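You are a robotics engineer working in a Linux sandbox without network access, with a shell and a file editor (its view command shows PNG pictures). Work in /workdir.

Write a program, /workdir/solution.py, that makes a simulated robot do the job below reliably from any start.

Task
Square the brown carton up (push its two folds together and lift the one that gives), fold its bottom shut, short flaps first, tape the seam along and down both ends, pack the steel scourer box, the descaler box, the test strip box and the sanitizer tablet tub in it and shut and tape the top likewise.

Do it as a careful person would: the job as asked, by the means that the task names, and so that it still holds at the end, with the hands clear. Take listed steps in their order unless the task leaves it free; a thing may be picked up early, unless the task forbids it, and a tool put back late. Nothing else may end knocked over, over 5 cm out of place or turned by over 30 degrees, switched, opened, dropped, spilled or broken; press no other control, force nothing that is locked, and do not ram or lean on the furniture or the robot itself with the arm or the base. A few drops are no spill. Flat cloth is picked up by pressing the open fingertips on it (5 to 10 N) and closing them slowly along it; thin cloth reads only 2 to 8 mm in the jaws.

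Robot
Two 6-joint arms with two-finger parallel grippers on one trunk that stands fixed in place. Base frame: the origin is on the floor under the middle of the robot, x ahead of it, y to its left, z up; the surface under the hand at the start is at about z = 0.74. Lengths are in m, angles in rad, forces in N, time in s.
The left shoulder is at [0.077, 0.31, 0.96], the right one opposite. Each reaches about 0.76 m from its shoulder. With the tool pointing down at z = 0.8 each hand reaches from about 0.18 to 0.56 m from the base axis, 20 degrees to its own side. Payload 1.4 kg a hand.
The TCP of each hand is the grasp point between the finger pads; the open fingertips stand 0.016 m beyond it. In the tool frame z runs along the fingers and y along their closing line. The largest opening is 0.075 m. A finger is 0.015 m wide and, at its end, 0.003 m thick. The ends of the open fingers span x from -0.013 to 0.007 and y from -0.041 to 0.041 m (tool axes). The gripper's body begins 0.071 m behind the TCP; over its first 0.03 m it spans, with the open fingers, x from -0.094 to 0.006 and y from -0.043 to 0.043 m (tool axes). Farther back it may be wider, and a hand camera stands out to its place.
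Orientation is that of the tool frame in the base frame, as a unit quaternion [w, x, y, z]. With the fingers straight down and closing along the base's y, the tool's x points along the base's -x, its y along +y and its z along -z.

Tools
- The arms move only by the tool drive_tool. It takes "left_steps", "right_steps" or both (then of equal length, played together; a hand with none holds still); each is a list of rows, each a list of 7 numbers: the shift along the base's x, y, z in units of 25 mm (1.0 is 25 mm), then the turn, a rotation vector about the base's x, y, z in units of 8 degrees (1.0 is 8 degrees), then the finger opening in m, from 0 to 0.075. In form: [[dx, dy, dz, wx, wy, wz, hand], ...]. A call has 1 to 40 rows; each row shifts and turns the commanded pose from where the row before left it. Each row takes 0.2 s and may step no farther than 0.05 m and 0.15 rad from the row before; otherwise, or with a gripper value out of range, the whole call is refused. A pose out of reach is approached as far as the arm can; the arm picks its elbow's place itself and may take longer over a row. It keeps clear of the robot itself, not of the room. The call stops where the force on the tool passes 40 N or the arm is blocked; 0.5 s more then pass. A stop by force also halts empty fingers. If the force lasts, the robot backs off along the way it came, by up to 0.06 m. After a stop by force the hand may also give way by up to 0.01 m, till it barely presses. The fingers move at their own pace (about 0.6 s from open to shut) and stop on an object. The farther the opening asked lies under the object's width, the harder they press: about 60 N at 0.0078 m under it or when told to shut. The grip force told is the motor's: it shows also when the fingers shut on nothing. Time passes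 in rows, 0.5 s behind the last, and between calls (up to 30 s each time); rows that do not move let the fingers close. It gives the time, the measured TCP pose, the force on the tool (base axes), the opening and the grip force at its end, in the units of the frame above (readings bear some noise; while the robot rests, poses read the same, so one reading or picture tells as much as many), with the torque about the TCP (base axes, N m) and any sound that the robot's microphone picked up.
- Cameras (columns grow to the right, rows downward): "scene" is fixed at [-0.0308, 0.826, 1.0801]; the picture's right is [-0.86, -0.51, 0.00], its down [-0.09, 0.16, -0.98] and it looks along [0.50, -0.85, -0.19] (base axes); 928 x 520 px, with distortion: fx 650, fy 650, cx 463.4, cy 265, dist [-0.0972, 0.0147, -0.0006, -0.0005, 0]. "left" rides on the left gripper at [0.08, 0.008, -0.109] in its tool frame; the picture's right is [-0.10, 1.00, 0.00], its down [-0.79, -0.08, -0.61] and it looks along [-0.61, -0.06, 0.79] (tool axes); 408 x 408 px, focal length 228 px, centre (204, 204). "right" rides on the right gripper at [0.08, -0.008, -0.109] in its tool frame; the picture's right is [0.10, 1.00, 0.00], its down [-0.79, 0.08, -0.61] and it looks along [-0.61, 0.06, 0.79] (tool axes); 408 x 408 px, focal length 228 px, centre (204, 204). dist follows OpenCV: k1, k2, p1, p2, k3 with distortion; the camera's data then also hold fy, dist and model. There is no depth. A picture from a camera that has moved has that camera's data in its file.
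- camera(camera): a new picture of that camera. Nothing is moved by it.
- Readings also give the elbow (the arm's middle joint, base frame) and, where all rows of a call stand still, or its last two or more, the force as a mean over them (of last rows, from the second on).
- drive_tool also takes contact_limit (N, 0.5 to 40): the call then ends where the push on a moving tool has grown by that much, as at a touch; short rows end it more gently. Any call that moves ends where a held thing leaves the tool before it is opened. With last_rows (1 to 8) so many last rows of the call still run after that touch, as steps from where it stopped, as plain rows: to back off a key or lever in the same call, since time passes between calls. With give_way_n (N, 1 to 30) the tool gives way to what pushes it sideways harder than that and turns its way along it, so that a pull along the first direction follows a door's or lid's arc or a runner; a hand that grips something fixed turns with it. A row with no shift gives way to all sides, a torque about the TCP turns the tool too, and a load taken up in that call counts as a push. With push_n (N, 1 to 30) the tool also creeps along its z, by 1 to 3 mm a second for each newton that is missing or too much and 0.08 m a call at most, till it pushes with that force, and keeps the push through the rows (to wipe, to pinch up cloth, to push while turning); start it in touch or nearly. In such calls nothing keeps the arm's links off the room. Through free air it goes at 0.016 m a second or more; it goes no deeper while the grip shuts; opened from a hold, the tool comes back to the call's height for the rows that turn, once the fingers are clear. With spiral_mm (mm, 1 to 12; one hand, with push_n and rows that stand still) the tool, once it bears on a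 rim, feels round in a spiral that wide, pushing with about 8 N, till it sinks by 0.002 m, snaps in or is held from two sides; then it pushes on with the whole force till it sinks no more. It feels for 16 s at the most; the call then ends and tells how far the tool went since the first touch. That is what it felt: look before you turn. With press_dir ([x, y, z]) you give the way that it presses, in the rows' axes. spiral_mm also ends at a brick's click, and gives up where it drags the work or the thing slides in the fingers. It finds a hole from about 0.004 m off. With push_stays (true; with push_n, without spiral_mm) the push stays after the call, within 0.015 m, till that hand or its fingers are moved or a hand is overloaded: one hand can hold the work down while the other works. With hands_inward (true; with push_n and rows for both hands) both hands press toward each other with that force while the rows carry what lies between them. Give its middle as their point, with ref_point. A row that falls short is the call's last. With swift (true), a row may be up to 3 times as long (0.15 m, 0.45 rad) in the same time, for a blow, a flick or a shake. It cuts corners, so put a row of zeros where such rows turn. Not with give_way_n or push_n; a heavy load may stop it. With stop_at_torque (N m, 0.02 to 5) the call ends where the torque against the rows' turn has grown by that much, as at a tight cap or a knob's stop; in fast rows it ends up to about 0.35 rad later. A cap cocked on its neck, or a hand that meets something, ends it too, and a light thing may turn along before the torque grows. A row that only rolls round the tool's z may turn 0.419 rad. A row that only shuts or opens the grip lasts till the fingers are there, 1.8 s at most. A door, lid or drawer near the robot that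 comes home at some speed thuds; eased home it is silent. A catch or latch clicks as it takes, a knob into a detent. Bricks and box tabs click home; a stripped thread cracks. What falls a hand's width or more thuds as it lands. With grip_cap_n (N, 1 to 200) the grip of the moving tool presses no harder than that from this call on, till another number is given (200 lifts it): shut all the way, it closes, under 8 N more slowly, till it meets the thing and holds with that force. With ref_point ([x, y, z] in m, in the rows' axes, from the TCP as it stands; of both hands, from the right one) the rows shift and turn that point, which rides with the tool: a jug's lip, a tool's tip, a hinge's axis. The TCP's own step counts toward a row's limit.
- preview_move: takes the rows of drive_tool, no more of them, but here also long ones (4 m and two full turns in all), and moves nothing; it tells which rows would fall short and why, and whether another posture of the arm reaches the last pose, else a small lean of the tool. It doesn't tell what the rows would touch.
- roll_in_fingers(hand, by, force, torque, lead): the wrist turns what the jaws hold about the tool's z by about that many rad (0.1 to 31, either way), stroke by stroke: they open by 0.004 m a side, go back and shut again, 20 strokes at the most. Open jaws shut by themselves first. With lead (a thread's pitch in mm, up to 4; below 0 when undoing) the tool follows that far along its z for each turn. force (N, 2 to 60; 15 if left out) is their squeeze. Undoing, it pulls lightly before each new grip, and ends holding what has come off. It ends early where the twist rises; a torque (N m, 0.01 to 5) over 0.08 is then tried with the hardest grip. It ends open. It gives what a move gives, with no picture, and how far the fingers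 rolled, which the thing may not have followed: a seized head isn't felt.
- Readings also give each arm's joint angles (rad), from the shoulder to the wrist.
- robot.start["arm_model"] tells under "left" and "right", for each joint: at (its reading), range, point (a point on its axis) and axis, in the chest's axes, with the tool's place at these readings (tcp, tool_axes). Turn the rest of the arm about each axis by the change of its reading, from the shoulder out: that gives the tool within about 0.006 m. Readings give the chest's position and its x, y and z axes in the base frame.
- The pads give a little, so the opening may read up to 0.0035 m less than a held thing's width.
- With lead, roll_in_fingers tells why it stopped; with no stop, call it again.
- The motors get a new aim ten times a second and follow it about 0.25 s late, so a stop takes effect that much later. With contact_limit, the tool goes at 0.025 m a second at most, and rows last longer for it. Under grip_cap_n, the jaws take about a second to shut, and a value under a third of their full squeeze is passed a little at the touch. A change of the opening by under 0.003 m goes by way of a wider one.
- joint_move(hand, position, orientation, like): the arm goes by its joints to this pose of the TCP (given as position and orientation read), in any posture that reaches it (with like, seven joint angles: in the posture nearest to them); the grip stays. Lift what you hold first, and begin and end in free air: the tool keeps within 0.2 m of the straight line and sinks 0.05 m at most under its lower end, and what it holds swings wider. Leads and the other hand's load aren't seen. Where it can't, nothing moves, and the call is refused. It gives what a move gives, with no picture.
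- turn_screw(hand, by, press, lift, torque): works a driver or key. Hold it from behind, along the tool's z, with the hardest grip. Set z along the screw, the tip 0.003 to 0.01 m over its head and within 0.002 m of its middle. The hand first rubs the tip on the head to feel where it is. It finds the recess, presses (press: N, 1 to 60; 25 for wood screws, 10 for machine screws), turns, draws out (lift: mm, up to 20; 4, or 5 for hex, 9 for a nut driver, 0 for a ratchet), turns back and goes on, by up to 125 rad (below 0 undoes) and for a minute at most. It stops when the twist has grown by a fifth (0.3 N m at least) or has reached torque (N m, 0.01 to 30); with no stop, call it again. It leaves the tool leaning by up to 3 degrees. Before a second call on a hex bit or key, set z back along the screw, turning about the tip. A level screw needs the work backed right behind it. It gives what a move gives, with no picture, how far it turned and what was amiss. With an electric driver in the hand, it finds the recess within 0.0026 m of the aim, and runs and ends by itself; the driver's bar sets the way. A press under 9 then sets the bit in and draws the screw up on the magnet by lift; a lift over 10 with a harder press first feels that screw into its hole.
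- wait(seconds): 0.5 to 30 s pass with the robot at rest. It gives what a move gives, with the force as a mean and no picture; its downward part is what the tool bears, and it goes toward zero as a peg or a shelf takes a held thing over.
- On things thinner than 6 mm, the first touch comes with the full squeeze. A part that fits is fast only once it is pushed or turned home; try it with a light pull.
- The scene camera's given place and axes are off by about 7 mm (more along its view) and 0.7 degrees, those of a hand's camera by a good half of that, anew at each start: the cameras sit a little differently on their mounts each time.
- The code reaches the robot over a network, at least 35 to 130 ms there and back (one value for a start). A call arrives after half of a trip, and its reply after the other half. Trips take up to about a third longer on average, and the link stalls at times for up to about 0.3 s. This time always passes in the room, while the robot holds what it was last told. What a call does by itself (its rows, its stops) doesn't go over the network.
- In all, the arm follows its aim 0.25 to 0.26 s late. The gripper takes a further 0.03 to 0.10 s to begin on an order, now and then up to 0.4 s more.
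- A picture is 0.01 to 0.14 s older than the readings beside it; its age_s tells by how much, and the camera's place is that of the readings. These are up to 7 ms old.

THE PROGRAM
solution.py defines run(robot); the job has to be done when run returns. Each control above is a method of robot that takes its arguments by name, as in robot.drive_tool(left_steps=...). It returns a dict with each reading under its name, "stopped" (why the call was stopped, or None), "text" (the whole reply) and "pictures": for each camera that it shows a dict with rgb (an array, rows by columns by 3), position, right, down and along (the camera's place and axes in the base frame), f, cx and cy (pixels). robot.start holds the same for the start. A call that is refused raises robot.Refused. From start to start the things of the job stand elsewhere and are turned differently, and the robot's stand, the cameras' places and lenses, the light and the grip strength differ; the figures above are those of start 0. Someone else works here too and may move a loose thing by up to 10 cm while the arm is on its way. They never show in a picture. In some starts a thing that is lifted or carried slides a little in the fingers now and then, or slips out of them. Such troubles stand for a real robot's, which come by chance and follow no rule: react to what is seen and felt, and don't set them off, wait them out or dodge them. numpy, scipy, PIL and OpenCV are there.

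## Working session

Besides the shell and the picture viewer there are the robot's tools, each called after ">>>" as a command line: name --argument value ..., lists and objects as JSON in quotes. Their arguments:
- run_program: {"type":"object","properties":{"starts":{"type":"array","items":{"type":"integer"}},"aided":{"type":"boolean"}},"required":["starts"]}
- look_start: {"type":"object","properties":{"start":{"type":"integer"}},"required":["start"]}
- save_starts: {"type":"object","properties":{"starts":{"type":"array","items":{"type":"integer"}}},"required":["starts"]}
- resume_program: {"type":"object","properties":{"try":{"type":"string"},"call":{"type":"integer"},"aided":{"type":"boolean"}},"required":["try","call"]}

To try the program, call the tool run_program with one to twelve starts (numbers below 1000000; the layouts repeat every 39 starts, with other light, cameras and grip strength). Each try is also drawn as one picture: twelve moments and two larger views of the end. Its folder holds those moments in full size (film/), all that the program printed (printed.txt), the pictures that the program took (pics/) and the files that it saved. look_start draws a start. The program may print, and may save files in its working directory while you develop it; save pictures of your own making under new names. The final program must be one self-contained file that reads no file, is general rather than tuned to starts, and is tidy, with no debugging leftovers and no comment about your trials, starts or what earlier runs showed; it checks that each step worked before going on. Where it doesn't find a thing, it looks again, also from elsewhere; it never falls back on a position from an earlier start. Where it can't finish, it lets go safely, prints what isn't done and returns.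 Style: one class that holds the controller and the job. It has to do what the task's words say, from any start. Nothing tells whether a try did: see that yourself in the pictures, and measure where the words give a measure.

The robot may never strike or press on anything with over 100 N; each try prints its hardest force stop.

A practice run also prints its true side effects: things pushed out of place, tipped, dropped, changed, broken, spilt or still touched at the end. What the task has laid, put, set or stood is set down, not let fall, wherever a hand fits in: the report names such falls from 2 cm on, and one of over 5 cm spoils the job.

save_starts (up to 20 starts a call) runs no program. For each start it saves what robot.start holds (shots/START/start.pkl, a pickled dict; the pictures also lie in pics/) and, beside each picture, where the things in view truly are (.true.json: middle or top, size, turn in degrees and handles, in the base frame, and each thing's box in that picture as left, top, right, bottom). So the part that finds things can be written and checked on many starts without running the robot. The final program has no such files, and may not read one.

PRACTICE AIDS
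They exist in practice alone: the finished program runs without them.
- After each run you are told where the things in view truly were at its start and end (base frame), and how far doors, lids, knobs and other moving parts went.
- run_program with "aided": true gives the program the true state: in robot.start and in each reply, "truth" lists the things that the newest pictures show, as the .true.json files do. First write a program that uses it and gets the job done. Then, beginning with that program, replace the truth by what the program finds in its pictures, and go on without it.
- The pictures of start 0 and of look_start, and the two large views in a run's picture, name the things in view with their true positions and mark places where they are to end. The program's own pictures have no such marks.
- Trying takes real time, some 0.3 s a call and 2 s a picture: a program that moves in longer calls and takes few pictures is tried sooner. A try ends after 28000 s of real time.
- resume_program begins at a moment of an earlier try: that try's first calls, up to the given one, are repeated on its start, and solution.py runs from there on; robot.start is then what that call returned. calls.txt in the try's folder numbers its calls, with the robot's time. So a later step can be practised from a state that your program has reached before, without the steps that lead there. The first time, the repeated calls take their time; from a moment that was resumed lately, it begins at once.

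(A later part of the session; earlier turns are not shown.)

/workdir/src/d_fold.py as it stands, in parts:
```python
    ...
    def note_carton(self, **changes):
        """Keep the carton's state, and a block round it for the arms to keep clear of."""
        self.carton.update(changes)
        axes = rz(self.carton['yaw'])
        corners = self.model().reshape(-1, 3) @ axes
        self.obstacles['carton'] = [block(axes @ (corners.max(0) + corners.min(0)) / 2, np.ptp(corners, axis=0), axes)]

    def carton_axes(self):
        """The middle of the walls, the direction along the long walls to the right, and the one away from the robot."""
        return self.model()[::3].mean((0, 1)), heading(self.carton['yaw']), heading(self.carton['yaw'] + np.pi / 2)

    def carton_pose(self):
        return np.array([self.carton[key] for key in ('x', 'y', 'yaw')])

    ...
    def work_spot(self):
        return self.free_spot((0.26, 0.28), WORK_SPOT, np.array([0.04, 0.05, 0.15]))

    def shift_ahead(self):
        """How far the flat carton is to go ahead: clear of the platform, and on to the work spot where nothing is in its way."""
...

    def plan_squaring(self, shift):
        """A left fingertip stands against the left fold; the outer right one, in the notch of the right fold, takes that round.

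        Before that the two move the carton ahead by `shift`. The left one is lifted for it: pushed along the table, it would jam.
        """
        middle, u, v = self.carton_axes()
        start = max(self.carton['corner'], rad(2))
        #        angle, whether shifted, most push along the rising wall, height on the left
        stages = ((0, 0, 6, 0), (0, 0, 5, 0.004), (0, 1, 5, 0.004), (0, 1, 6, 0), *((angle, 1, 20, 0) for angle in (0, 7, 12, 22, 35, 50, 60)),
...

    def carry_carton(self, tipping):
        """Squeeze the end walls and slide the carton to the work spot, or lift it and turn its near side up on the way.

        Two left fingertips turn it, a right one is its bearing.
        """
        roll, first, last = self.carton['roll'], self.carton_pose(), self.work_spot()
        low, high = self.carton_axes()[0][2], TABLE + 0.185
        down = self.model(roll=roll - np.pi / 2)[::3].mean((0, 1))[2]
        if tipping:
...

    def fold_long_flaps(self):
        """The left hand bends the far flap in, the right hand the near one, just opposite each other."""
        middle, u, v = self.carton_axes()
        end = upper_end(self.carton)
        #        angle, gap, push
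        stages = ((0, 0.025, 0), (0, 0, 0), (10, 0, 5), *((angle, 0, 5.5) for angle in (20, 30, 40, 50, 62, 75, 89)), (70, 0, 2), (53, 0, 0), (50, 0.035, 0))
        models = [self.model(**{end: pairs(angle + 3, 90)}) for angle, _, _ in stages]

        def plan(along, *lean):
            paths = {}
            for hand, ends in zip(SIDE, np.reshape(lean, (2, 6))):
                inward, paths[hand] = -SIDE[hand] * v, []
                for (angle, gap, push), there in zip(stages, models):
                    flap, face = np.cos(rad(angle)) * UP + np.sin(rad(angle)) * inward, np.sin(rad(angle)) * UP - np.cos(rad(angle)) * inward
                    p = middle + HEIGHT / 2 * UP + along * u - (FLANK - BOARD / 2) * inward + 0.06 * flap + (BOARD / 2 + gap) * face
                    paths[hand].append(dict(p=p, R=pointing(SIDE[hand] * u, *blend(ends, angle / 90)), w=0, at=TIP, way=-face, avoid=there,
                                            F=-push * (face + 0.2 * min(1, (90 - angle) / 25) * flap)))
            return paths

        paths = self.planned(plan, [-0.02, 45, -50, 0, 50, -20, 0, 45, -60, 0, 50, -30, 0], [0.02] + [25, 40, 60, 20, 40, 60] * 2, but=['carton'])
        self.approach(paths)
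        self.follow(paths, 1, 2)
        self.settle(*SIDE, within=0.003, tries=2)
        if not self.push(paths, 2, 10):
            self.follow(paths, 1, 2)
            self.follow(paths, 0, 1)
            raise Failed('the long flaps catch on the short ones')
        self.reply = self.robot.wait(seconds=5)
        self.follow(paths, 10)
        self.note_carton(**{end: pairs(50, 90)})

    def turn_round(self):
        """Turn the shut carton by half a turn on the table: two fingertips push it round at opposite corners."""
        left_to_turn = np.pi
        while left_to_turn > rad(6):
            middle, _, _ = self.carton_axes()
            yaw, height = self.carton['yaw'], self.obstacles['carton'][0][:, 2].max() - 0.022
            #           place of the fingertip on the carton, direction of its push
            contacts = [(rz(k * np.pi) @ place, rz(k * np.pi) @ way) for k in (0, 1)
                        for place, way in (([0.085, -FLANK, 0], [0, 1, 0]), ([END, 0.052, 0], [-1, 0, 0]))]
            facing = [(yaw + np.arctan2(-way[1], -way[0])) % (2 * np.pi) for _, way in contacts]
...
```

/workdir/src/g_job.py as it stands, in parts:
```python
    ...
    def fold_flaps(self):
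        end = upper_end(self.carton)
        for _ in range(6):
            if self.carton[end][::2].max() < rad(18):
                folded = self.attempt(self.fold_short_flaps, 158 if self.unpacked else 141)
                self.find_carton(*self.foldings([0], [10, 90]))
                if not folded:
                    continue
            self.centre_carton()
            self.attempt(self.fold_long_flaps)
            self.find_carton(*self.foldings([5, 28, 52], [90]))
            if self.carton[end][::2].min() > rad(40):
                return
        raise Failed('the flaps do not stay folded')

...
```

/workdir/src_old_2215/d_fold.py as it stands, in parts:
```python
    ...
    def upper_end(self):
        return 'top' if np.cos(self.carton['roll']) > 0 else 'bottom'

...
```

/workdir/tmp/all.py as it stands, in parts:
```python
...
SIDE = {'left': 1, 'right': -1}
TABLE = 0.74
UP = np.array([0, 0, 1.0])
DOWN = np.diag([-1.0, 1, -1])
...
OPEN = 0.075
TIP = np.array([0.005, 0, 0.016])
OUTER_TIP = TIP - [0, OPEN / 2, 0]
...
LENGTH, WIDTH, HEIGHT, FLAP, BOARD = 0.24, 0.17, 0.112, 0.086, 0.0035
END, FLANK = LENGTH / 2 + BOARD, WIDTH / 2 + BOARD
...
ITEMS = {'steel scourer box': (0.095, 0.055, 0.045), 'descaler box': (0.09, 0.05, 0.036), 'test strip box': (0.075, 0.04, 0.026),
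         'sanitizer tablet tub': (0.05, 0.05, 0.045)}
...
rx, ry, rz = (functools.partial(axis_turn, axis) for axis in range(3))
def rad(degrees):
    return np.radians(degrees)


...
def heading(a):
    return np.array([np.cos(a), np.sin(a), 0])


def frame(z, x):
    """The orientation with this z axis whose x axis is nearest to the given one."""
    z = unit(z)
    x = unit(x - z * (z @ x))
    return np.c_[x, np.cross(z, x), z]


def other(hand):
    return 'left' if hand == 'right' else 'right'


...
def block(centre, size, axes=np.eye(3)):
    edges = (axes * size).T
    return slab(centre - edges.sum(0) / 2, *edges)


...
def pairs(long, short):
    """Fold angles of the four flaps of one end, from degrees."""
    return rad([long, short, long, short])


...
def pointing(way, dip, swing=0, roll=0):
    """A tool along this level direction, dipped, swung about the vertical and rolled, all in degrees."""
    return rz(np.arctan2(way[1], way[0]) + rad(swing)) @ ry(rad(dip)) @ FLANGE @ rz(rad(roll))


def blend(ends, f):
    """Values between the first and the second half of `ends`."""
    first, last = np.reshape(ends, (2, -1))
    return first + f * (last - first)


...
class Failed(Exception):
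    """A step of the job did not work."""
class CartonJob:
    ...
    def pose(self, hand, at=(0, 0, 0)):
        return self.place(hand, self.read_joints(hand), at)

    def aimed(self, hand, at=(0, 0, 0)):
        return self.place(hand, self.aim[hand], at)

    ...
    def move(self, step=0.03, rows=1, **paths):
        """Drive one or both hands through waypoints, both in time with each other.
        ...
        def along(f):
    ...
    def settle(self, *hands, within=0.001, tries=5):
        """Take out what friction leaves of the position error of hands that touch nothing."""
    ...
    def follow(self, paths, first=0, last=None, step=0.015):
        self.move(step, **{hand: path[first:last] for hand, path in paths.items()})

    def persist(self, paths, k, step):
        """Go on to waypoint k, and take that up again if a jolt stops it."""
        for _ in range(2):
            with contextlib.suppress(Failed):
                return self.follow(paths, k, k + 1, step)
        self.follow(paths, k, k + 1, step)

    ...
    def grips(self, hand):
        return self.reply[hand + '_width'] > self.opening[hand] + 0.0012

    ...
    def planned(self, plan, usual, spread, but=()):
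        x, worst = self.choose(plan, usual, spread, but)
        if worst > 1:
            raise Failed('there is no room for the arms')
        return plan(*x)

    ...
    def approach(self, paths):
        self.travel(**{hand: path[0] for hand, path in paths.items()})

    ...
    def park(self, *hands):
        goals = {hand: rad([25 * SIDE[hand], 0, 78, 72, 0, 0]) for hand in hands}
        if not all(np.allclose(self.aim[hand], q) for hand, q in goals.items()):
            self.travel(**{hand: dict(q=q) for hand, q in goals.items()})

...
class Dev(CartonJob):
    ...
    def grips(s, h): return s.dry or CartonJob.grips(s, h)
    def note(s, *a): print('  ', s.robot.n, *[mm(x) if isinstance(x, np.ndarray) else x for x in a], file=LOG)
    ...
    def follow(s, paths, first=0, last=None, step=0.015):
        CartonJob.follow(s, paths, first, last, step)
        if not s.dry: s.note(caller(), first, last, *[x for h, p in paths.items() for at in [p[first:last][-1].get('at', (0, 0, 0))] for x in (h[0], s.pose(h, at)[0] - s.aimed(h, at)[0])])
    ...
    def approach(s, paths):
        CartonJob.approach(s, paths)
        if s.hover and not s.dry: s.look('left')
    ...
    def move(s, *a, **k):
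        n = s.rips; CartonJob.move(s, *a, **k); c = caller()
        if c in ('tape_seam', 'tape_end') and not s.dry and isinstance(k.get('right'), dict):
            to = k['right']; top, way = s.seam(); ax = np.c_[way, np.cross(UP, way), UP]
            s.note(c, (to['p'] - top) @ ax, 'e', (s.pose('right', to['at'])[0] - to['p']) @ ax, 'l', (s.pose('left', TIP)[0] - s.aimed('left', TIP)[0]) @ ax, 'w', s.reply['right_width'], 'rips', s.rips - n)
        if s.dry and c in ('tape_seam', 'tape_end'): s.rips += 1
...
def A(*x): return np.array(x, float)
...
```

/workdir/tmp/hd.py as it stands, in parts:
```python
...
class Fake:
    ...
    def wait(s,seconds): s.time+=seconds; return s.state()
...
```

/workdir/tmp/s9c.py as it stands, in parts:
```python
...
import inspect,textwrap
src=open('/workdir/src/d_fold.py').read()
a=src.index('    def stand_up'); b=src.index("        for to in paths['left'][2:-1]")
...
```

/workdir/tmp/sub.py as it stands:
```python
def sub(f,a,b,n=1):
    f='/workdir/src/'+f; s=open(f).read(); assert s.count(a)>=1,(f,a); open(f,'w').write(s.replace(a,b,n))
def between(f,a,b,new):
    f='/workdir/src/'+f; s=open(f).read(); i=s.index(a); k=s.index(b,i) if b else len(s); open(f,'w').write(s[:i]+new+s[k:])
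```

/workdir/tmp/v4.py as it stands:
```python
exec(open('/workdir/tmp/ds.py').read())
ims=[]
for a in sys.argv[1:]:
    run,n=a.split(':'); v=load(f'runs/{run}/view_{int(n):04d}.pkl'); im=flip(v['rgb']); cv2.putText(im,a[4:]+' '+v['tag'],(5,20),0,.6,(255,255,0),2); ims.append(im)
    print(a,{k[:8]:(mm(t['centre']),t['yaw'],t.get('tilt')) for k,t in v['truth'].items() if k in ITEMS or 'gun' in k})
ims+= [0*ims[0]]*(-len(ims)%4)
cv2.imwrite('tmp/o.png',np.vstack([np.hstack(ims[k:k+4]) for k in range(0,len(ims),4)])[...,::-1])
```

```bash
cd /workdir; cp -r src src_old_0050; cat > tmp/e1.py <<'E'
exec(open('tmp/sub.py').read())
between('d_fold.py','    def plan_squaring','    def carry_carton','''    def plan_squaring(self, shift, flat):
        """A left fingertip stands against the left fold, and the outer right one takes the right fold round.

        It sits in the notch of that fold if the carton is flat, or else just under it.
        Before that the two move the carton ahead by `shift`. The left one is lifted for it: pushed along the table, it would jam.
        """
        middle, u, v = self.carton_axes()
        start = max(self.carton['corner'], rad(2))
        #        angle, whether shifted, most push along the rising wall, height on the left
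        stages = ((0, 0, 6, 0), (0, 0, 5, 0.004), (0, 1, 5, 0.004), (0, 1, 6, 0), *((angle, 1, 20, 0) for angle in (0, 7, 12, 22, 35, 50, 60)),
                  (68, 1, 7, 0.02), *((angle, 1, 7, 0.032) for angle in (78, 92, 103, 113, 123, 131)), *((angle, 1, 2, 0) for angle in (120, 107, 95)))
        pushes = (rad([7, 12, 22, 35, 50]), [19, 17, 13, 9, 7]) if flat else (rad([35, 55]), [4, 0])
        model = functools.cache(self.model)

        def plan(items, along, away, *lean):
            paths = dict(left=[], right=[])
            for angle, shifted, most, height in stages:
                t = max(rad(angle), start)
                fold = np.array([middle[0] + shifted * shift, middle[1], TABLE]) - (LENGTH + WIDTH * np.cos(start)) / 2 * u
                wall, way = np.cos(t) * u + np.sin(t) * UP, np.cos(t) * UP - np.sin(t) * u
                force = (0.6 + 1.5 * min(t, 1)) * min(1, most / 7) * way - min(most, np.interp(t, *pushes)) * wall
                x, y, _ = fold + (LENGTH * u + WIDTH * wall) / 2
                leans = (*blend(lean[:6], np.interp(angle, [60, 80], [0, 1])), *blend(lean[6:], min(t / rad(90), 1)), 20 if flat else 30)
                R = [np.c_[v, -u, UP] @ rz(rad(swing)) @ rx(rad(over)) @ ry(-rad(tilt)) @ DOWN for swing, tilt, over in np.reshape(leans, (2, 3))]
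                left = dict(p=fold + along * v + height * UP - 0.003 * u, R=R[0], w=0, at=TIP, avoid=np.r_[model(x=x, y=y, corner=t), items],
                            F=-0.9 * (force @ u) * u - 4 * (height == 0) * UP)
                if angle > 60:
                    left['p'] += height / np.tan(t) * u
                inset = 0.004 * (wall + u) if flat else 0.014 * wall + (BOARD + 0.008 * max(0, np.cos(t))) * way
                right = dict(p=fold + along * v + LENGTH * u + WIDTH * wall + 0.004 * UP - inset, R=R[1], w=OPEN, at=OUTER_TIP, F=force, avoid=items)
                if not paths['left']:
                    for hand, to, out in (('left', left, -0.006 * u), ('right', right, (0.024 if flat else 0.04) * u)):
                        paths[hand] = [dict(to, p=to['p'] + out + lift * UP, F=np.zeros(3)) for lift in (0.05, 0.003)]
                if angle > 92:
                    left.update(p=fold + away * v - 0.17 * u + 0.09 * UP, F=np.zeros(3))
                paths['left'].append(left)
                paths['right'].append(right)
            return paths

        for nudge in (0, 0.005, 0.012, 0.019):
            items = [block(p + size[2] / 2 * UP, size - nudge * np.array([2, 2, 0]), rz(yaw)) for p, yaw, size in self.items.values()]
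            with contextlib.suppress(Failed):
                return self.planned(functools.partial(plan, items), [0, -0.03, 0, 13, -31, 0, 18, -40] + [0, 5] * 2,
                                    [0.012, 0.03, 5, 22, 3, 15, 16, 8] + [8, 12] * 2, but=['carton', *ITEMS])
        raise Failed('there is no room for the fingers at the folds')

    def seat_fingertips(self, paths, k, u, height):
        """Push the folds lightly together as at waypoint k, and shift the paths to where they are felt; tells whether they are."""
        notch = np.r_[paths['right'][k]['p'][:2], height]
        self.move(0.005, right=dict(p=notch + 0.012 * u, at=OUTER_TIP))
        self.settle('right', within=0.0007)
        self.move(0.004, right=dict(p=notch - 0.008 * u, at=OUTER_TIP))
        self.move(left=dict(F=paths['left'][k]['F'] * [0.7, 0.7, 1], at=TIP), right=dict(F=-6 * u, at=OUTER_TIP))
        found = {hand: self.pose(hand, path[k]['at'])[0] - path[k]['p'] for hand, path in paths.items()}
        self.note('found', found['left'], found['right'], 'h', A(height, self.pose('right', OUTER_TIP)[0][2] - height))
        if (found['right'] - found['left']) @ u < -0.013:
            return False
        for hand, path in paths.items():
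            for to in path:
                to['p'] = to['p'] + found[hand]
        return True

    def press_open(self, paths, k):
        """Feel for the notch of the flat carton's right fold, and push the folds together until it gives."""
        _, u, _ = self.carton_axes()
        self.move(left=dict(F=-4 * UP, at=TIP))
        self.move(0.005, right=dict(p=np.r_[paths['right'][1]['p'][:2], TABLE - 0.006], at=OUTER_TIP))
        table = self.pose('right', OUTER_TIP)[0][2]
        for _ in range(5):
            if self.seat_fingertips(paths, k, u, table + self.notch_height):
                self.follow(paths, k + 1, 8, step=0.005)
                self.follow(paths, 8, 11, step=0.008)
                span = np.subtract(*[(read('right', OUTER_TIP)[0] - read('left', TIP)[0]) @ u for read in (self.pose, self.aimed)])
                self.note('span', A(span))
                if abs(span) < 0.012:
                    return
                self.follow({hand: path[9:4:-1] for hand, path in paths.items()}, step=0.01)
                k, self.notch_height = 5, self.notch_height + 0.0015 * np.sign(span)
            else:
                self.notch_height -= 0.002
            self.move(0.008, left=dict(F=-4 * UP, at=TIP), right=dict(p=paths['right'][k]['p'] + 0.015 * u, F=np.zeros(3), at=OUTER_TIP))
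        raise Failed('the fold does not give')

    def square_up(self):
        """Push the folds together, lift the one that gives and bend it well past square, since the card springs back."""
        middle, u, _ = self.carton_axes()
        flat = self.carton['corner'] < rad(7)
        shift = self.shift_ahead() if flat else 0
        paths = self.plan_squaring(shift, flat)
        self.approach(paths)
        self.follow(paths, 1, 2, step=0.008)
        if flat:
            self.press_open(paths, 2 if shift > 0.003 else 5)
        else:
            self.follow(paths, 5, 11, step=0.008)
        for k in range(11, 20):
            self.persist(paths, k, step=0.01)
        self.reply = self.robot.wait(seconds=8)
        self.follow(paths, 20)
        self.move(0.008, right=dict(p=paths['right'][-1]['p'] + 0.015 * u + 0.035 * UP, F=np.zeros(3), at=OUTER_TIP))
        x, y, _ = middle + [shift, 0, 0] - WIDTH * np.cos(self.carton['corner']) / 2 * u
        self.note_carton(x=x, y=y, corner=rad(90))

    def stand_up(self):
        """The left hand takes the lying carton by the upper one of its near flaps, and tips it over its far edge.

        It comes to the work spot from the right: dragged to the right, it would sag back toward flat.
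        """
        roll, first, last = self.carton['roll'], self.carton_pose(), self.work_spot()
        #        share of the way, tilt, lift, offset to the right
        stages = ((0, 0, 0, 0), (0.05, 12, 0, 0), (0.2, 25, 0, 0), (0.45, 40, 0.003, 0.015), (0.75, 55, 0.005, 0.035), (1, 70, 0.005, 0.05),
                  (1, 83, 0, 0), (1, 90, 0.003, 0), (1, 90, 0, 0))
        models = [self.model(x=x, y=y, yaw=yaw, roll=roll - rad(tilt)) + lift * UP + offset * heading(yaw)
                  for share, tilt, lift, offset in stages for x, y, yaw in [first + share * (last - first)]]

        def plan(along, swing, bend):
            path = []
            for (share, tilt, _, _), there in zip(stages, models):
                axes = rz(first[2] + share * (last - first)[2]) @ rx(-rad(tilt))
                hinge = there[::3].mean((0, 1)) + axes @ [along, -HEIGHT / 2, FLANK - BOARD / 2]
                flap = axes @ rx(-rad(bend) * (1 - tilt / 90))
                R = frame(flap @ heading(rad(90 - swing)), flap @ heading(rad(180 - swing)))
                path.append(dict(p=hinge - (FLAP - 0.016) * (flap if tilt else axes)[:, 1], R=R, w=0.065 if tilt else OPEN, avoid=there))
            return dict(left=[dict(path[0], p=path[0]['p'] - 0.04 * heading(first[2] + np.pi / 2)), *path, dict(path[-1], p=path[-1]['p'] + 0.045 * UP)])

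        self.park('right')
        paths = self.planned(plan, [-0.03, 42, 15], [0.025, 9, 6], but=['carton'])
        for to in paths['left'][2:-1]:
            to['w'] = 0
        self.approach(paths)
        self.follow(paths, 1, 2)
        if np.linalg.norm(self.pose('left')[0] - self.aimed('left')[0]) > 0.015:
            self.follow(paths, 0, 1)
            raise Failed('the fingers have run into the flap')
        try:
            self.move(rows=4, left=dict(w=0))
            if not self.grips('left'):
                raise Failed('the flap is not in the fingers')
            self.follow(paths, 2, 9, step=0.02)
            self.follow(paths, 9, 10, step=0.006)
        finally:
            self.move(rows=3, left=dict(w=0.05))
        self.follow(paths, 10)
        self.note_carton(x=last[0], y=last[1], yaw=last[2], roll=roll - np.pi / 2)

''')
between('d_fold.py','    def fold_long_flaps','    def turn_round','''    def fold_long_flaps(self):
        """The left hand bends the far flap in, the right hand the near one, just opposite each other.

        If one flap is well ahead, it is folded first and the carton is held down by it, or the other hand would shove the carton along.
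        """
        middle, u, v = self.carton_axes()
        end = upper_end(self.carton)
        far, near = np.roll(self.carton[end][::2], end == 'bottom')
        #        angle, gap, push
        stages = ((0, 0.025, 0), (0, 0, 0), (10, 0, 5), *((angle, 0, 5.5) for angle in (20, 30, 40, 50, 62, 75, 89)), (70, 0, 2), (53, 0, 0), (50, 0.035, 0))
        models = [self.model(**{end: pairs(angle + 3, 90)}) for angle, _, _ in stages]

        def plan(along, *lean):
            paths = {}
            for hand, ends in zip(SIDE, np.reshape(lean, (2, 6))):
                inward, paths[hand] = -SIDE[hand] * v, []
                for (angle, gap, push), there in zip(stages, models):
                    flap, face = np.cos(rad(angle)) * UP + np.sin(rad(angle)) * inward, np.sin(rad(angle)) * UP - np.cos(rad(angle)) * inward
                    p = middle + HEIGHT / 2 * UP + along * u - (FLANK - BOARD / 2) * inward + 0.06 * flap + (BOARD / 2 + gap) * face
                    paths[hand].append(dict(p=p, R=pointing(SIDE[hand] * u, *blend(ends, angle / 90)), w=0, at=TIP, way=-face, avoid=there,
                                            F=-push * (face + 0.2 * min(1, (90 - angle) / 25) * flap)))
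            return paths

        paths = self.planned(plan, [-0.02, 45, -50, 0, 50, -20, 0, 45, -60, 0, 50, -30, 0], [0.02] + [25, 40, 60, 20, 40, 60] * 2, but=['carton'])
        self.approach(paths)
        self.follow(paths, 1, 2)
        self.settle(*SIDE, within=0.003, tries=2)
        pushing = dict(paths)
        if abs(far - near) > rad(22):
            ahead = 'left' if far > near else 'right'
            self.move(**{ahead: [dict(to, F=to['F'] * 0.4) for to in pushing.pop(ahead)[2:10]] + [dict(F=-9 * UP, at=TIP)]})
        if not self.push(pushing, 2, 10):
            self.follow(paths, 1, 2)
            self.follow(paths, 0, 1)
            raise Failed('the long flaps catch on the short ones')
        self.reply = self.robot.wait(seconds=5)
        self.follow(paths, 10)
        self.note_carton(**{end: pairs(50, 90)})

''')
sub('g_job.py','158 if self.unpacked else 141','158 if self.unpacked else 151')
E
python3 tmp/e1.py; awk '/== 7/,0' runs/070_start0/log.txt | head -20 | cut -c1-200; grep -n "item" runs/070_start0/log.txt | cut -c1-150; awk '/== 7/,0' runs/070_start8/log.txt | grep -v plan_carry | tail -42 | head -24 | cut -c1-170
```

```text
== 7 packing it
   246 item descaler True find_items [608, 121] 84  moved [-7, 3] err [-2, 10] 0
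   246 item test str True find_items [465, 103] 143  moved [2, -3] err [-2, 9] 1
   248 item steel sc True find_items [343, 100] 89  moved [4, 2] err [0, 11] -1
Traceback (most recent call last):
  File "solution.py", line 1942, in run
    try: script(j); print('done', j.robot.n)
         ~~~~~~^^^
  File "solution.py", line 1945, in script
    def script(j): j.chain()
                   ~~~~~~~^^
  File "solution.py", line 1929, in chain
    s.stage = name; print('==', k, name, file=LOG); step(*a); s.ck(k + 1)
                                                    ~~~~^^^^
  File "solution.py", line 1769, in pack
    self.find_items(self.unpacked)
    ~~~~~~~~~~~~~~~^^^^^^^^^^^^^^^
  File "solution.py", line 1009, in find_items
    raise Failed(f'the {missing[0]} cannot be found')
<run_path>.Failed: the sanitizer tablet tub cannot be found
3:   22 item steel sc True find_items [339, 99] 90  err [-4, 10] 0
4:   22 item descaler True find_items [615, 119] 84  err [5, 8] 0
5:   22 item test str True find_items [464, 106] 141  err [-3, 12] -1
6:   22 item sanitize True find_items [713, 77] 0  err [5, 7] -6
131:   246 item descaler True find_items [608, 121] 84  moved [-7, 3] err [-2, 10] 0
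132:   246 item test str True find_items [465, 103] 143  moved [2, -3] err [-2, 9] 1
133:   248 item steel sc True find_items [343, 100] 89  moved [4, 2] err [0, 11] -1
145:    self.find_items(self.unpacked)
147:  File "solution.py", line 1009, in find_items
   240 item sanitize True find_items [560, 31] 0  moved [-1, 1] err [3, 4] -33
   242 item steel sc True find_items [264, 36] 103  moved [2, 11] err [0, 4] 0
   242 item test str True find_items [321, 124] 159  moved [-1, -17] err [0, 5] 0
   245 item steel sc True carry_item [262, 35] 104  moved [-2, -2] err [-2, 3] 1
   255 down [-5, -1, 0] 0.055
   261 carton True 0 0.88 0.3s at [390, -200] [-74, -360, 87] [0, 0, 1, -1] moved [-1, -1] 0
   261    true: err [3, 0] [0, 0] z -1 {'front b': 90, 'left b': 93, 'left wall': 88, 'right b': 91}
   263 inside: unpacked ['desc', 'test', 'sani'] stee [-3, 30] 33 2
   266 item descaler True carry_item [455, 38] 50  moved [-3, 1] err [1, 4] 0
   276 down [0, -3, 0] 0.0502
   282 carton True 0 0.91 0.4s at [399, -199] [-70, -360, 88] [-2, -1, 0, 0] moved [8, 1] 3
   282    true: err [4, 0] [1, 0] z -1 {'front b': 90, 'left b': 90, 'left wall': 88, 'right b': 90}
   284 inside: unpacked ['test', 'sani'] stee [0, 37] 30 0 desc [-70, -42] 25 0
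   287 item test str True carry_item [318, 124] 159  moved [-4, 0] err [-3, 5] 0
   297 down [-4, 0, 0] 0.0384
   303 carton True 0 0.9 0.3s at [402, -199] [-71, -360, 87] [-2, -1, 0, 0] moved [4, 0] -1
   303    true: err [4, 0] [1, 0] z -1 {'front b': 90, 'left b': 90, 'left wall': 88, 'right b': 90}
   305 inside: unpacked ['sani'] stee [1, 39] 30 0 desc [-71, -43] 25 0 test [79, -47] 20 0
   309 item sanitize True carry_item [557, 30] 0  moved [-3, -1] err [0, 3] -33
   319 down [-2, 3, -2] 0.0485
   324 item sanitize True carry_item [291, 42] 0  moved [1, -18] err [-5, 9] -14
   329 FAILED pack_next the sanitizer tablet tub is not in the fingers [('pack_next', 1671), ('carry_item', 1621)]
   337 carton True 0 0.9 0.3s at [402, -200] [-71, -360, 87] [-2, -1, 0, 0] moved [0, -1] 0
   337    true: err [3, -1] [1, 0] z -1 {'front b': 90, 'left b': 90, 'left wall': 88, 'right b': 90}
```

```bash
cd /workdir; ls runs/070_start0/view_02[45]* runs/070_start8/view_03[1-4]* | tr '\n' ' '; python3 tmp/v4.py 070_start0:246 070_start0:248 070_start0:250 070_start0:253 070_start8:324 070_start8:339 070_start8:342 070_start8:344 2>&1 | cut -c1-250
```

```text
runs/070_start0/view_0241.pkl runs/070_start0/view_0242.pkl runs/070_start0/view_0246.pkl runs/070_start0/view_0248.pkl runs/070_start0/view_0250.pkl runs/070_start0/view_0253.pkl runs/070_start8/view_0324.pkl runs/070_start8/view_0335.pkl runs/070_start8/view_0336.pkl runs/070_start8/view_0339.pkl runs/070_start8/view_0342.pkl runs/070_start8/view_0344.pkl runs/070_start8/view_0346.pkl runs/070_start8/view_0349.pkl 070_start0:246 {'steel sc': ([343, 89, 762], -90.0, 0), 'descaler': ([610, 111, 758], -96.0, 0), 'test str': ([467, 94, 753], -38.0, 0), 'sanitize': ([708, 70, 762], 6.0, 0), 'red tape': ([395, -579, 769], 41.0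, 0)}
070_start0:248 {'steel sc': ([343, 89, 762], -90.0, 0), 'descaler': ([610, 111, 758], -96.0, 0), 'test str': ([467, 94, 753], -38.0, 0), 'sanitize': ([708, 70, 762], 6.0, 0), 'red tape': ([395, -579, 769], 41.0, 0)}
070_start0:250 {'steel sc': ([343, 89, 762], -90.0, 0), 'descaler': ([610, 111, 758], -96.0, 0), 'test str': ([467, 94, 753], -38.0, 0), 'sanitize': ([708, 70, 762], 6.0, 0), 'red tape': ([395, -579, 769], 41.0, 0)}
070_start0:253 {'steel sc': ([343, 89, 762], -90.0, 0), 'descaler': ([610, 111, 758], -96.0, 0), 'test str': ([467, 94, 753], -38.0, 0), 'sanitize': ([708, 70, 762], 6.0, 0)}
070_start8:324 {'steel sc': ([439, -187, 770], -74.0, 0), 'descaler': ([339, -146, 765], -75.0, 0), 'test str': ([383, -289, 760], 109.0, 0), 'sanitize': ([296, 33, 763], -166.0, 0)}
070_start8:339 {'steel sc': ([439, -187, 770], -74.0, 0), 'descaler': ([339, -146, 765], -75.0, 0), 'test str': ([383, -289, 760], 109.0, 0), 'sanitize': ([285, 6, 764], 133.0, 88)}
070_start8:342 {'steel sc': ([439, -187, 770], -74.0, 0), 'descaler': ([339, -146, 765], -75.0, 0), 'test str': ([383, -289, 760], 109.0, 0), 'sanitize': ([285, 6, 764], 133.0, 88)}
070_start8:344 {'steel sc': ([439, -187, 770], -74.0, 0), 'descaler': ([339, -146, 765], -75.0, 0), 'test str': ([383, -289, 760], 109.0, 0), 'sanitize': ([285, 6, 764], 133.0, 88), 'red tape': ([379, -598, 769], 39.0, 0)}
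```

View /workdir/tmp/o.png

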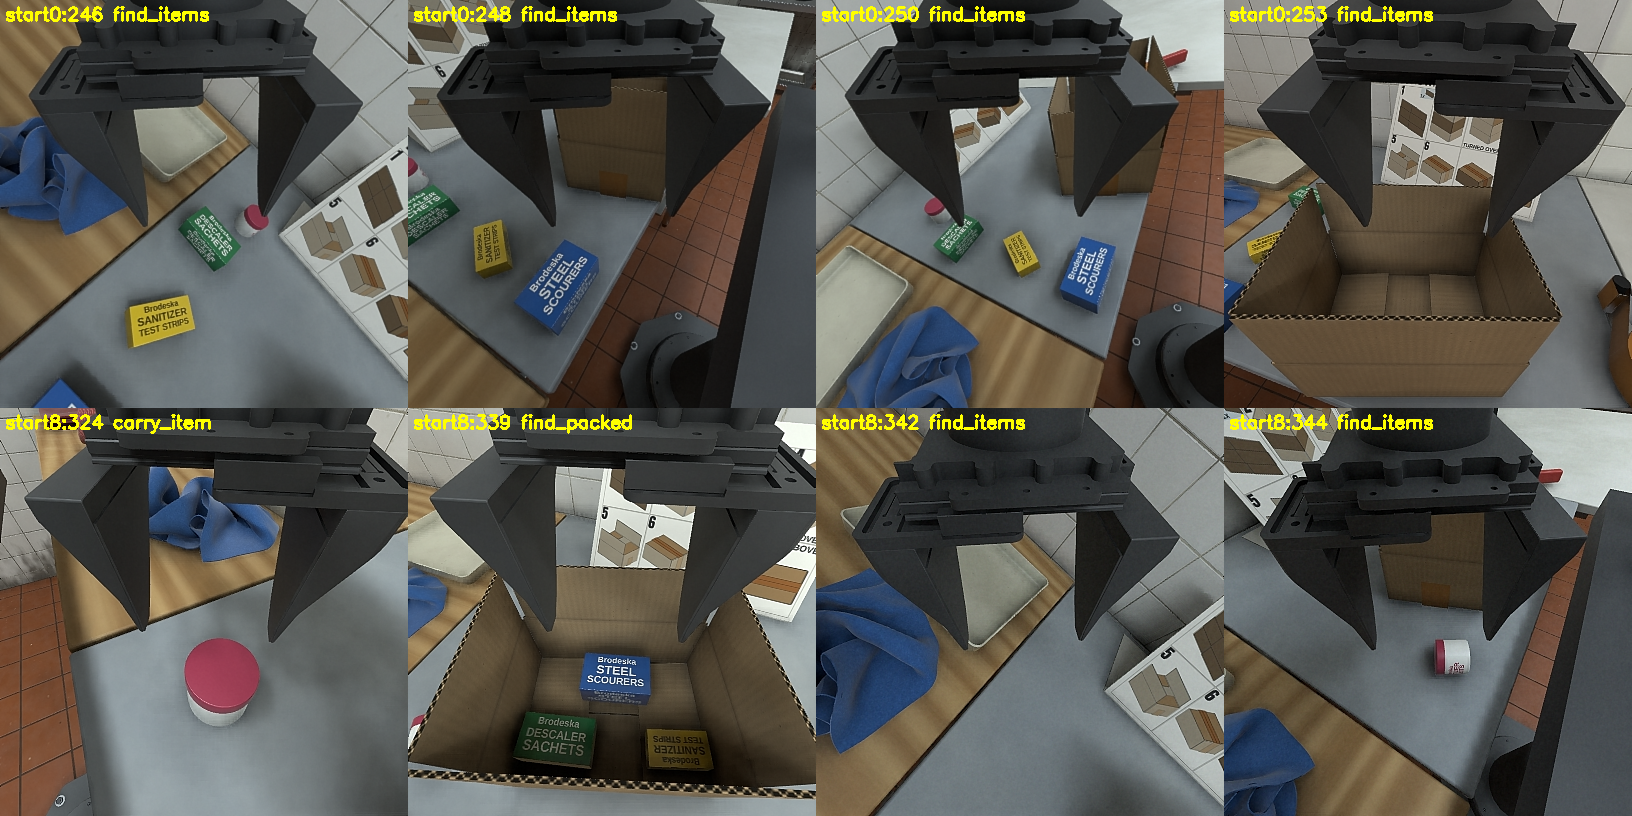

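```bash
cd /workdir; grep -E "^   3(19|2[0-9]) " runs/070_start8/log.txt | cut -c1-170 | tail -6; for s in 5 13 19 25 32 37; do echo "--$s"; awk '/== 7/,/== 8/' runs/070_start$s/log.txt | grep -E "carry_item|down|>>|FAILED" | sed 's/True carry_item//; s/FAILED pack_next//; s/\[(.pack_next.*//' | cut -c4-150; done; awk '/== 7/,/== 8/' runs/070_start25/log.txt | grep -E "inside" | cut -c1-170
```

```text
   319 down [-2, 3, -2] 0.0485
   322 plan plan_carry 4.87 0.0654 -2.61e-18 -2.12e-18 -5.68e-08 -12.1 1.9 | 0.69 0.2s r things [6, 41] 0.7; r joints [2, 3] -0.0
   324 item sanitize True carry_item [291, 42] 0  moved [1, -18] err [-5, 9] -14
   329 FAILED pack_next the sanitizer tablet tub is not in the fingers [('pack_next', 1671), ('carry_item', 1621)]
--5
315 item steel sc  [349, 249] 99  moved [-1, -2] err [-1, -4] -1
325 down [2, -3, 2] 0.0542
330 item steel sc  [325, 26] 146  moved [-5, 6] err [-4, 3] -1
341 down [-7, 0, -3] 0.0542
353 item descaler  [561, 267] 30  moved [-4, -1] err [1, 1] 0
362 down [-1, 0, 0] 0.0496
367 item descaler  [351, 21] 9  moved [21, 1] err [-4, 4] -1
369 item descaler  [396, 8] 12  moved [45, -13] err [1, 1] -1
371 item descaler  [398, 6] 12  moved [2, -2] err [3, -1] -1
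381 down [-3, -3, -3] 0.0496
392 item test str  [444, 231] 80  moved [-2, 1] err [1, 3] 0
401 down [-6, 3, 0] 0.0384
413 item sanitize  [750, 144] 0  moved [-6, -4] err [2, -4] 9
422 down [-2, 1, -2] 0.0484
427 item sanitize  [347, 3] 0  moved [-3, 3] err [-3, -1] 30
437 down [-2, 0, 0] 0.0484
--13
261 item steel sc  [343, 132] 96  moved [-6, -2] err [-5, 4] 1
271 down [-4, -1, 0] 0.0547
282 item descaler  [532, 32] 109  moved [-12, 5] err [-5, 6] 1
290 down [5, -4, 0] 0.0507
301 item test str  [354, 29] 151  moved [-3, -2] err [-2, 3] -1
308 down [-1, 0, 0] 0.0384
320 item sanitize  [716, 76] 0  moved [3, -5] err [4, 1] 89
330 down [-4, 2, -5] 0.0482
335 item sanitize  [280, 60] 0  moved [-10, 0] err [-7, -1] -40
> 345  the right forearm leant on something, up to 9 N
345 down [22, 4, 17] 0.0482
> 346  the right forearm leant on something, up to 9 N
> 347  the right forearm leant on something, up to 9 N
--19
256 item steel sc  [316, 124] 11  moved [1, -3] err [1, -2] 0
266 down [1, 0, 1] 0.0545
278 item descaler  [445, 158] 128  moved [2, -4] err [1, -1] 0
288 down [-5, 3, 1] 0.0498
293 item descaler  [288, 70] 112  moved [-2, 10] err [2, 4] 2
303 down [7, -4, 3] 0.05
314 item test str  [547, 151] 81  moved [2, -5] err [1, -3] 0
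322 down [1, 4, 3] 0.039
334 item sanitize  [647, 137] 0  moved [-1, -1] err [0, 2] -1
344 down [-6, 4, -2] 0.0483
349 item sanitize  [288, 60] 0  moved [-2, 0] err [1, -1] 32
359 down [3, 0, 2] 0.048
--25
258 item steel sc  [272, 216] 101  moved [-6, 2] err [-3, 8] -1
> 259  right hand out of reach, approached as far as the arm can: row 5 (row 5: the arm would meet the robot's body; short by 0.005 m and 0.0 rad)
261  a move was stopped (out of reach) 
279 item steel sc  [272, 217] 102  moved [-6, 1] err [-3, 9] 0
> 280  right hand out of reach, approached as far as the arm can: row 6 (row 6: the arm would meet the robot's body; short by 0.011 m and 0.0 rad)
282  a move was stopped (out of reach) 
300 item steel sc  [272, 216] 101  moved [-6, 2] err [-3, 8] -1
> 301  right hand out of reach, approached as far as the arm can: row 6 (row 6: the arm would meet the robot's body; short by 0.007 m and 0.0 rad)
303  a move was stopped (out of reach) 
321 item steel sc  [272, 216] 101  moved [-5, 1] err [-3, 8] -1
330 down [-3, -1, -1] 0.0553
342 item descaler  [641, 212] 97  moved [1, -6] err [2, 1] -1
352 down [-2, 1, 1] 0.0503
357 item descaler  [280, 72] 109  moved [-10, 12] err [-5, 9] 1
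367 down [1, -5, 1] 0.0502
378 item test str  [366, 246] 123  moved [-4, -1] err [-3, 9] -1
387 down [-2, 1, 1] 0.0385
399 item sanitize  [504, 199] 0  moved [0, -1] err [0, 8] 13
407 down [-3, 1, 3] 0.0488
412 item sanitize  [286, 62] 0  moved [-4, 2] err [-2, 3] 36
> 422  the right forearm leant on something, up to 5 N
422 down [9, 5, 22] 0.0484
> 423  the right forearm leant on something, up to 5 N
428 down [0, -2, 0] 0.0484
430  the item does not come down in its place 
448 item sanitize  [286, 60] 0  moved [-3, -2] err [-3, 5] 35
> 458  the right forearm leant on something, up to 5 N
458 down [11, 2, 22] 0.0484
> 459  the right forearm leant on something, up to 5 N
464 down [-2, -2, 0] 0.0484
466  the item does not come down in its place 
484 item sanitize  [284, 56] 0  moved [-2, -3] err [-3, 4] 34
> 492  the right forearm leant on something, up to 7 N
492 down [17, 4, 19] 0.0482
> 493  the right forearm leant on something, up to 7 N
498 down [1, -2, -1] 0.0482
500  the item does not come down in its place 
518 item sanitize  [285, 53] 0  moved [-2, -3] err [-2, 4] 35
> 526  the right forearm leant on something, up to 7 N
526 down [23, 7, 15] 0.0482
> 527  the right forearm leant on something, up to 8 N
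> 528  the right forearm leant on something, up to 7 N
--32
277 item steel sc  [235, 51] 94  moved [-3, -3] err [-6, 7] 0
286 down [-4, 0, -3] 0.0545
297 item descaler  [487, 47] 160  moved [-2, -3] err [0, 5] 0
307 down [-2, -2, -4] 0.0497
318 item test str  [353, 94] 68  moved [-3, 0] err [-4, 9] 1
328 down [-7, 1, -3] 0.0383
340 item sanitize  [632, 41] 0  moved [2, -4] err [0, 4] -88
349 down [2, -1, 3] 0.0486
354 item sanitize  [288, 60] 0  moved [-2, 0] err [-5, 6] -43
364 down [-3, -1, -2] 0.0481
--37
266 item steel sc  [337, 198] 69  moved [-1, -2] err [2, 0] -1
275 down [-2, 1, 1] 0.0546
280 item steel sc  [291, 62] 144  moved [1, 2] err [4, -1] -1
290 down [-2, 2, -2] 0.0546
302 item descaler  [488, 211] 92  moved [-1, -6] err [4, -4] -2
310 down [0, 3, 3] 0.0499
315 item descaler  [291, 70] 112  moved [1, 10] err [4, 3] 0
323 down [6, 0, 6] 0.0503
334 item test str  [420, 213] 86  moved [0, 0] err [5, 3] 0
342 down [-2, 3, -3] 0.0386
354 item sanitize  [579, 108] 0  moved [-1, -1] err [3, 0] 61
363 down [-3, 1, 1] 0.0488
368 item sanitize  [287, 61] 0  moved [-3, 1] err [3, -2] 89
378 down [3, 0, 0] 0.0484
   271 inside: unpacked ['stee', 'desc', 'test', 'sani']
   292 inside: unpacked ['stee', 'desc', 'test', 'sani']
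   313 inside: unpacked ['stee', 'desc', 'test', 'sani']
   338 inside: unpacked ['desc', 'test', 'sani'] stee [-2, 35] 30 0
   375 inside: unpacked ['test', 'sani'] stee [1, 46] 30 0 desc [-60, -47] 25 0
   395 inside: unpacked ['sani'] stee [1, 46] 30 0 desc [-60, -47] 25 0 test [77, -45] 20 0
   440 inside: unpacked ['sani'] stee [0, 46] 30 0 desc [-61, -48] 25 0 test [76, -44] 20 0
   476 inside: unpacked ['sani'] stee [0, 46] 30 0 desc [-61, -48] 25 0 test [77, -44] 20 0
   510 inside: unpacked ['sani'] stee [-1, 46] 30 0 desc [-69, -52] 25 0 test [76, -44] 20 0
   534 inside: unpacked [] stee [-1, 53] 30 0 desc [-68, -52] 25 0 test [77, -46] 20 0 sani [9, -20] 26 0
```

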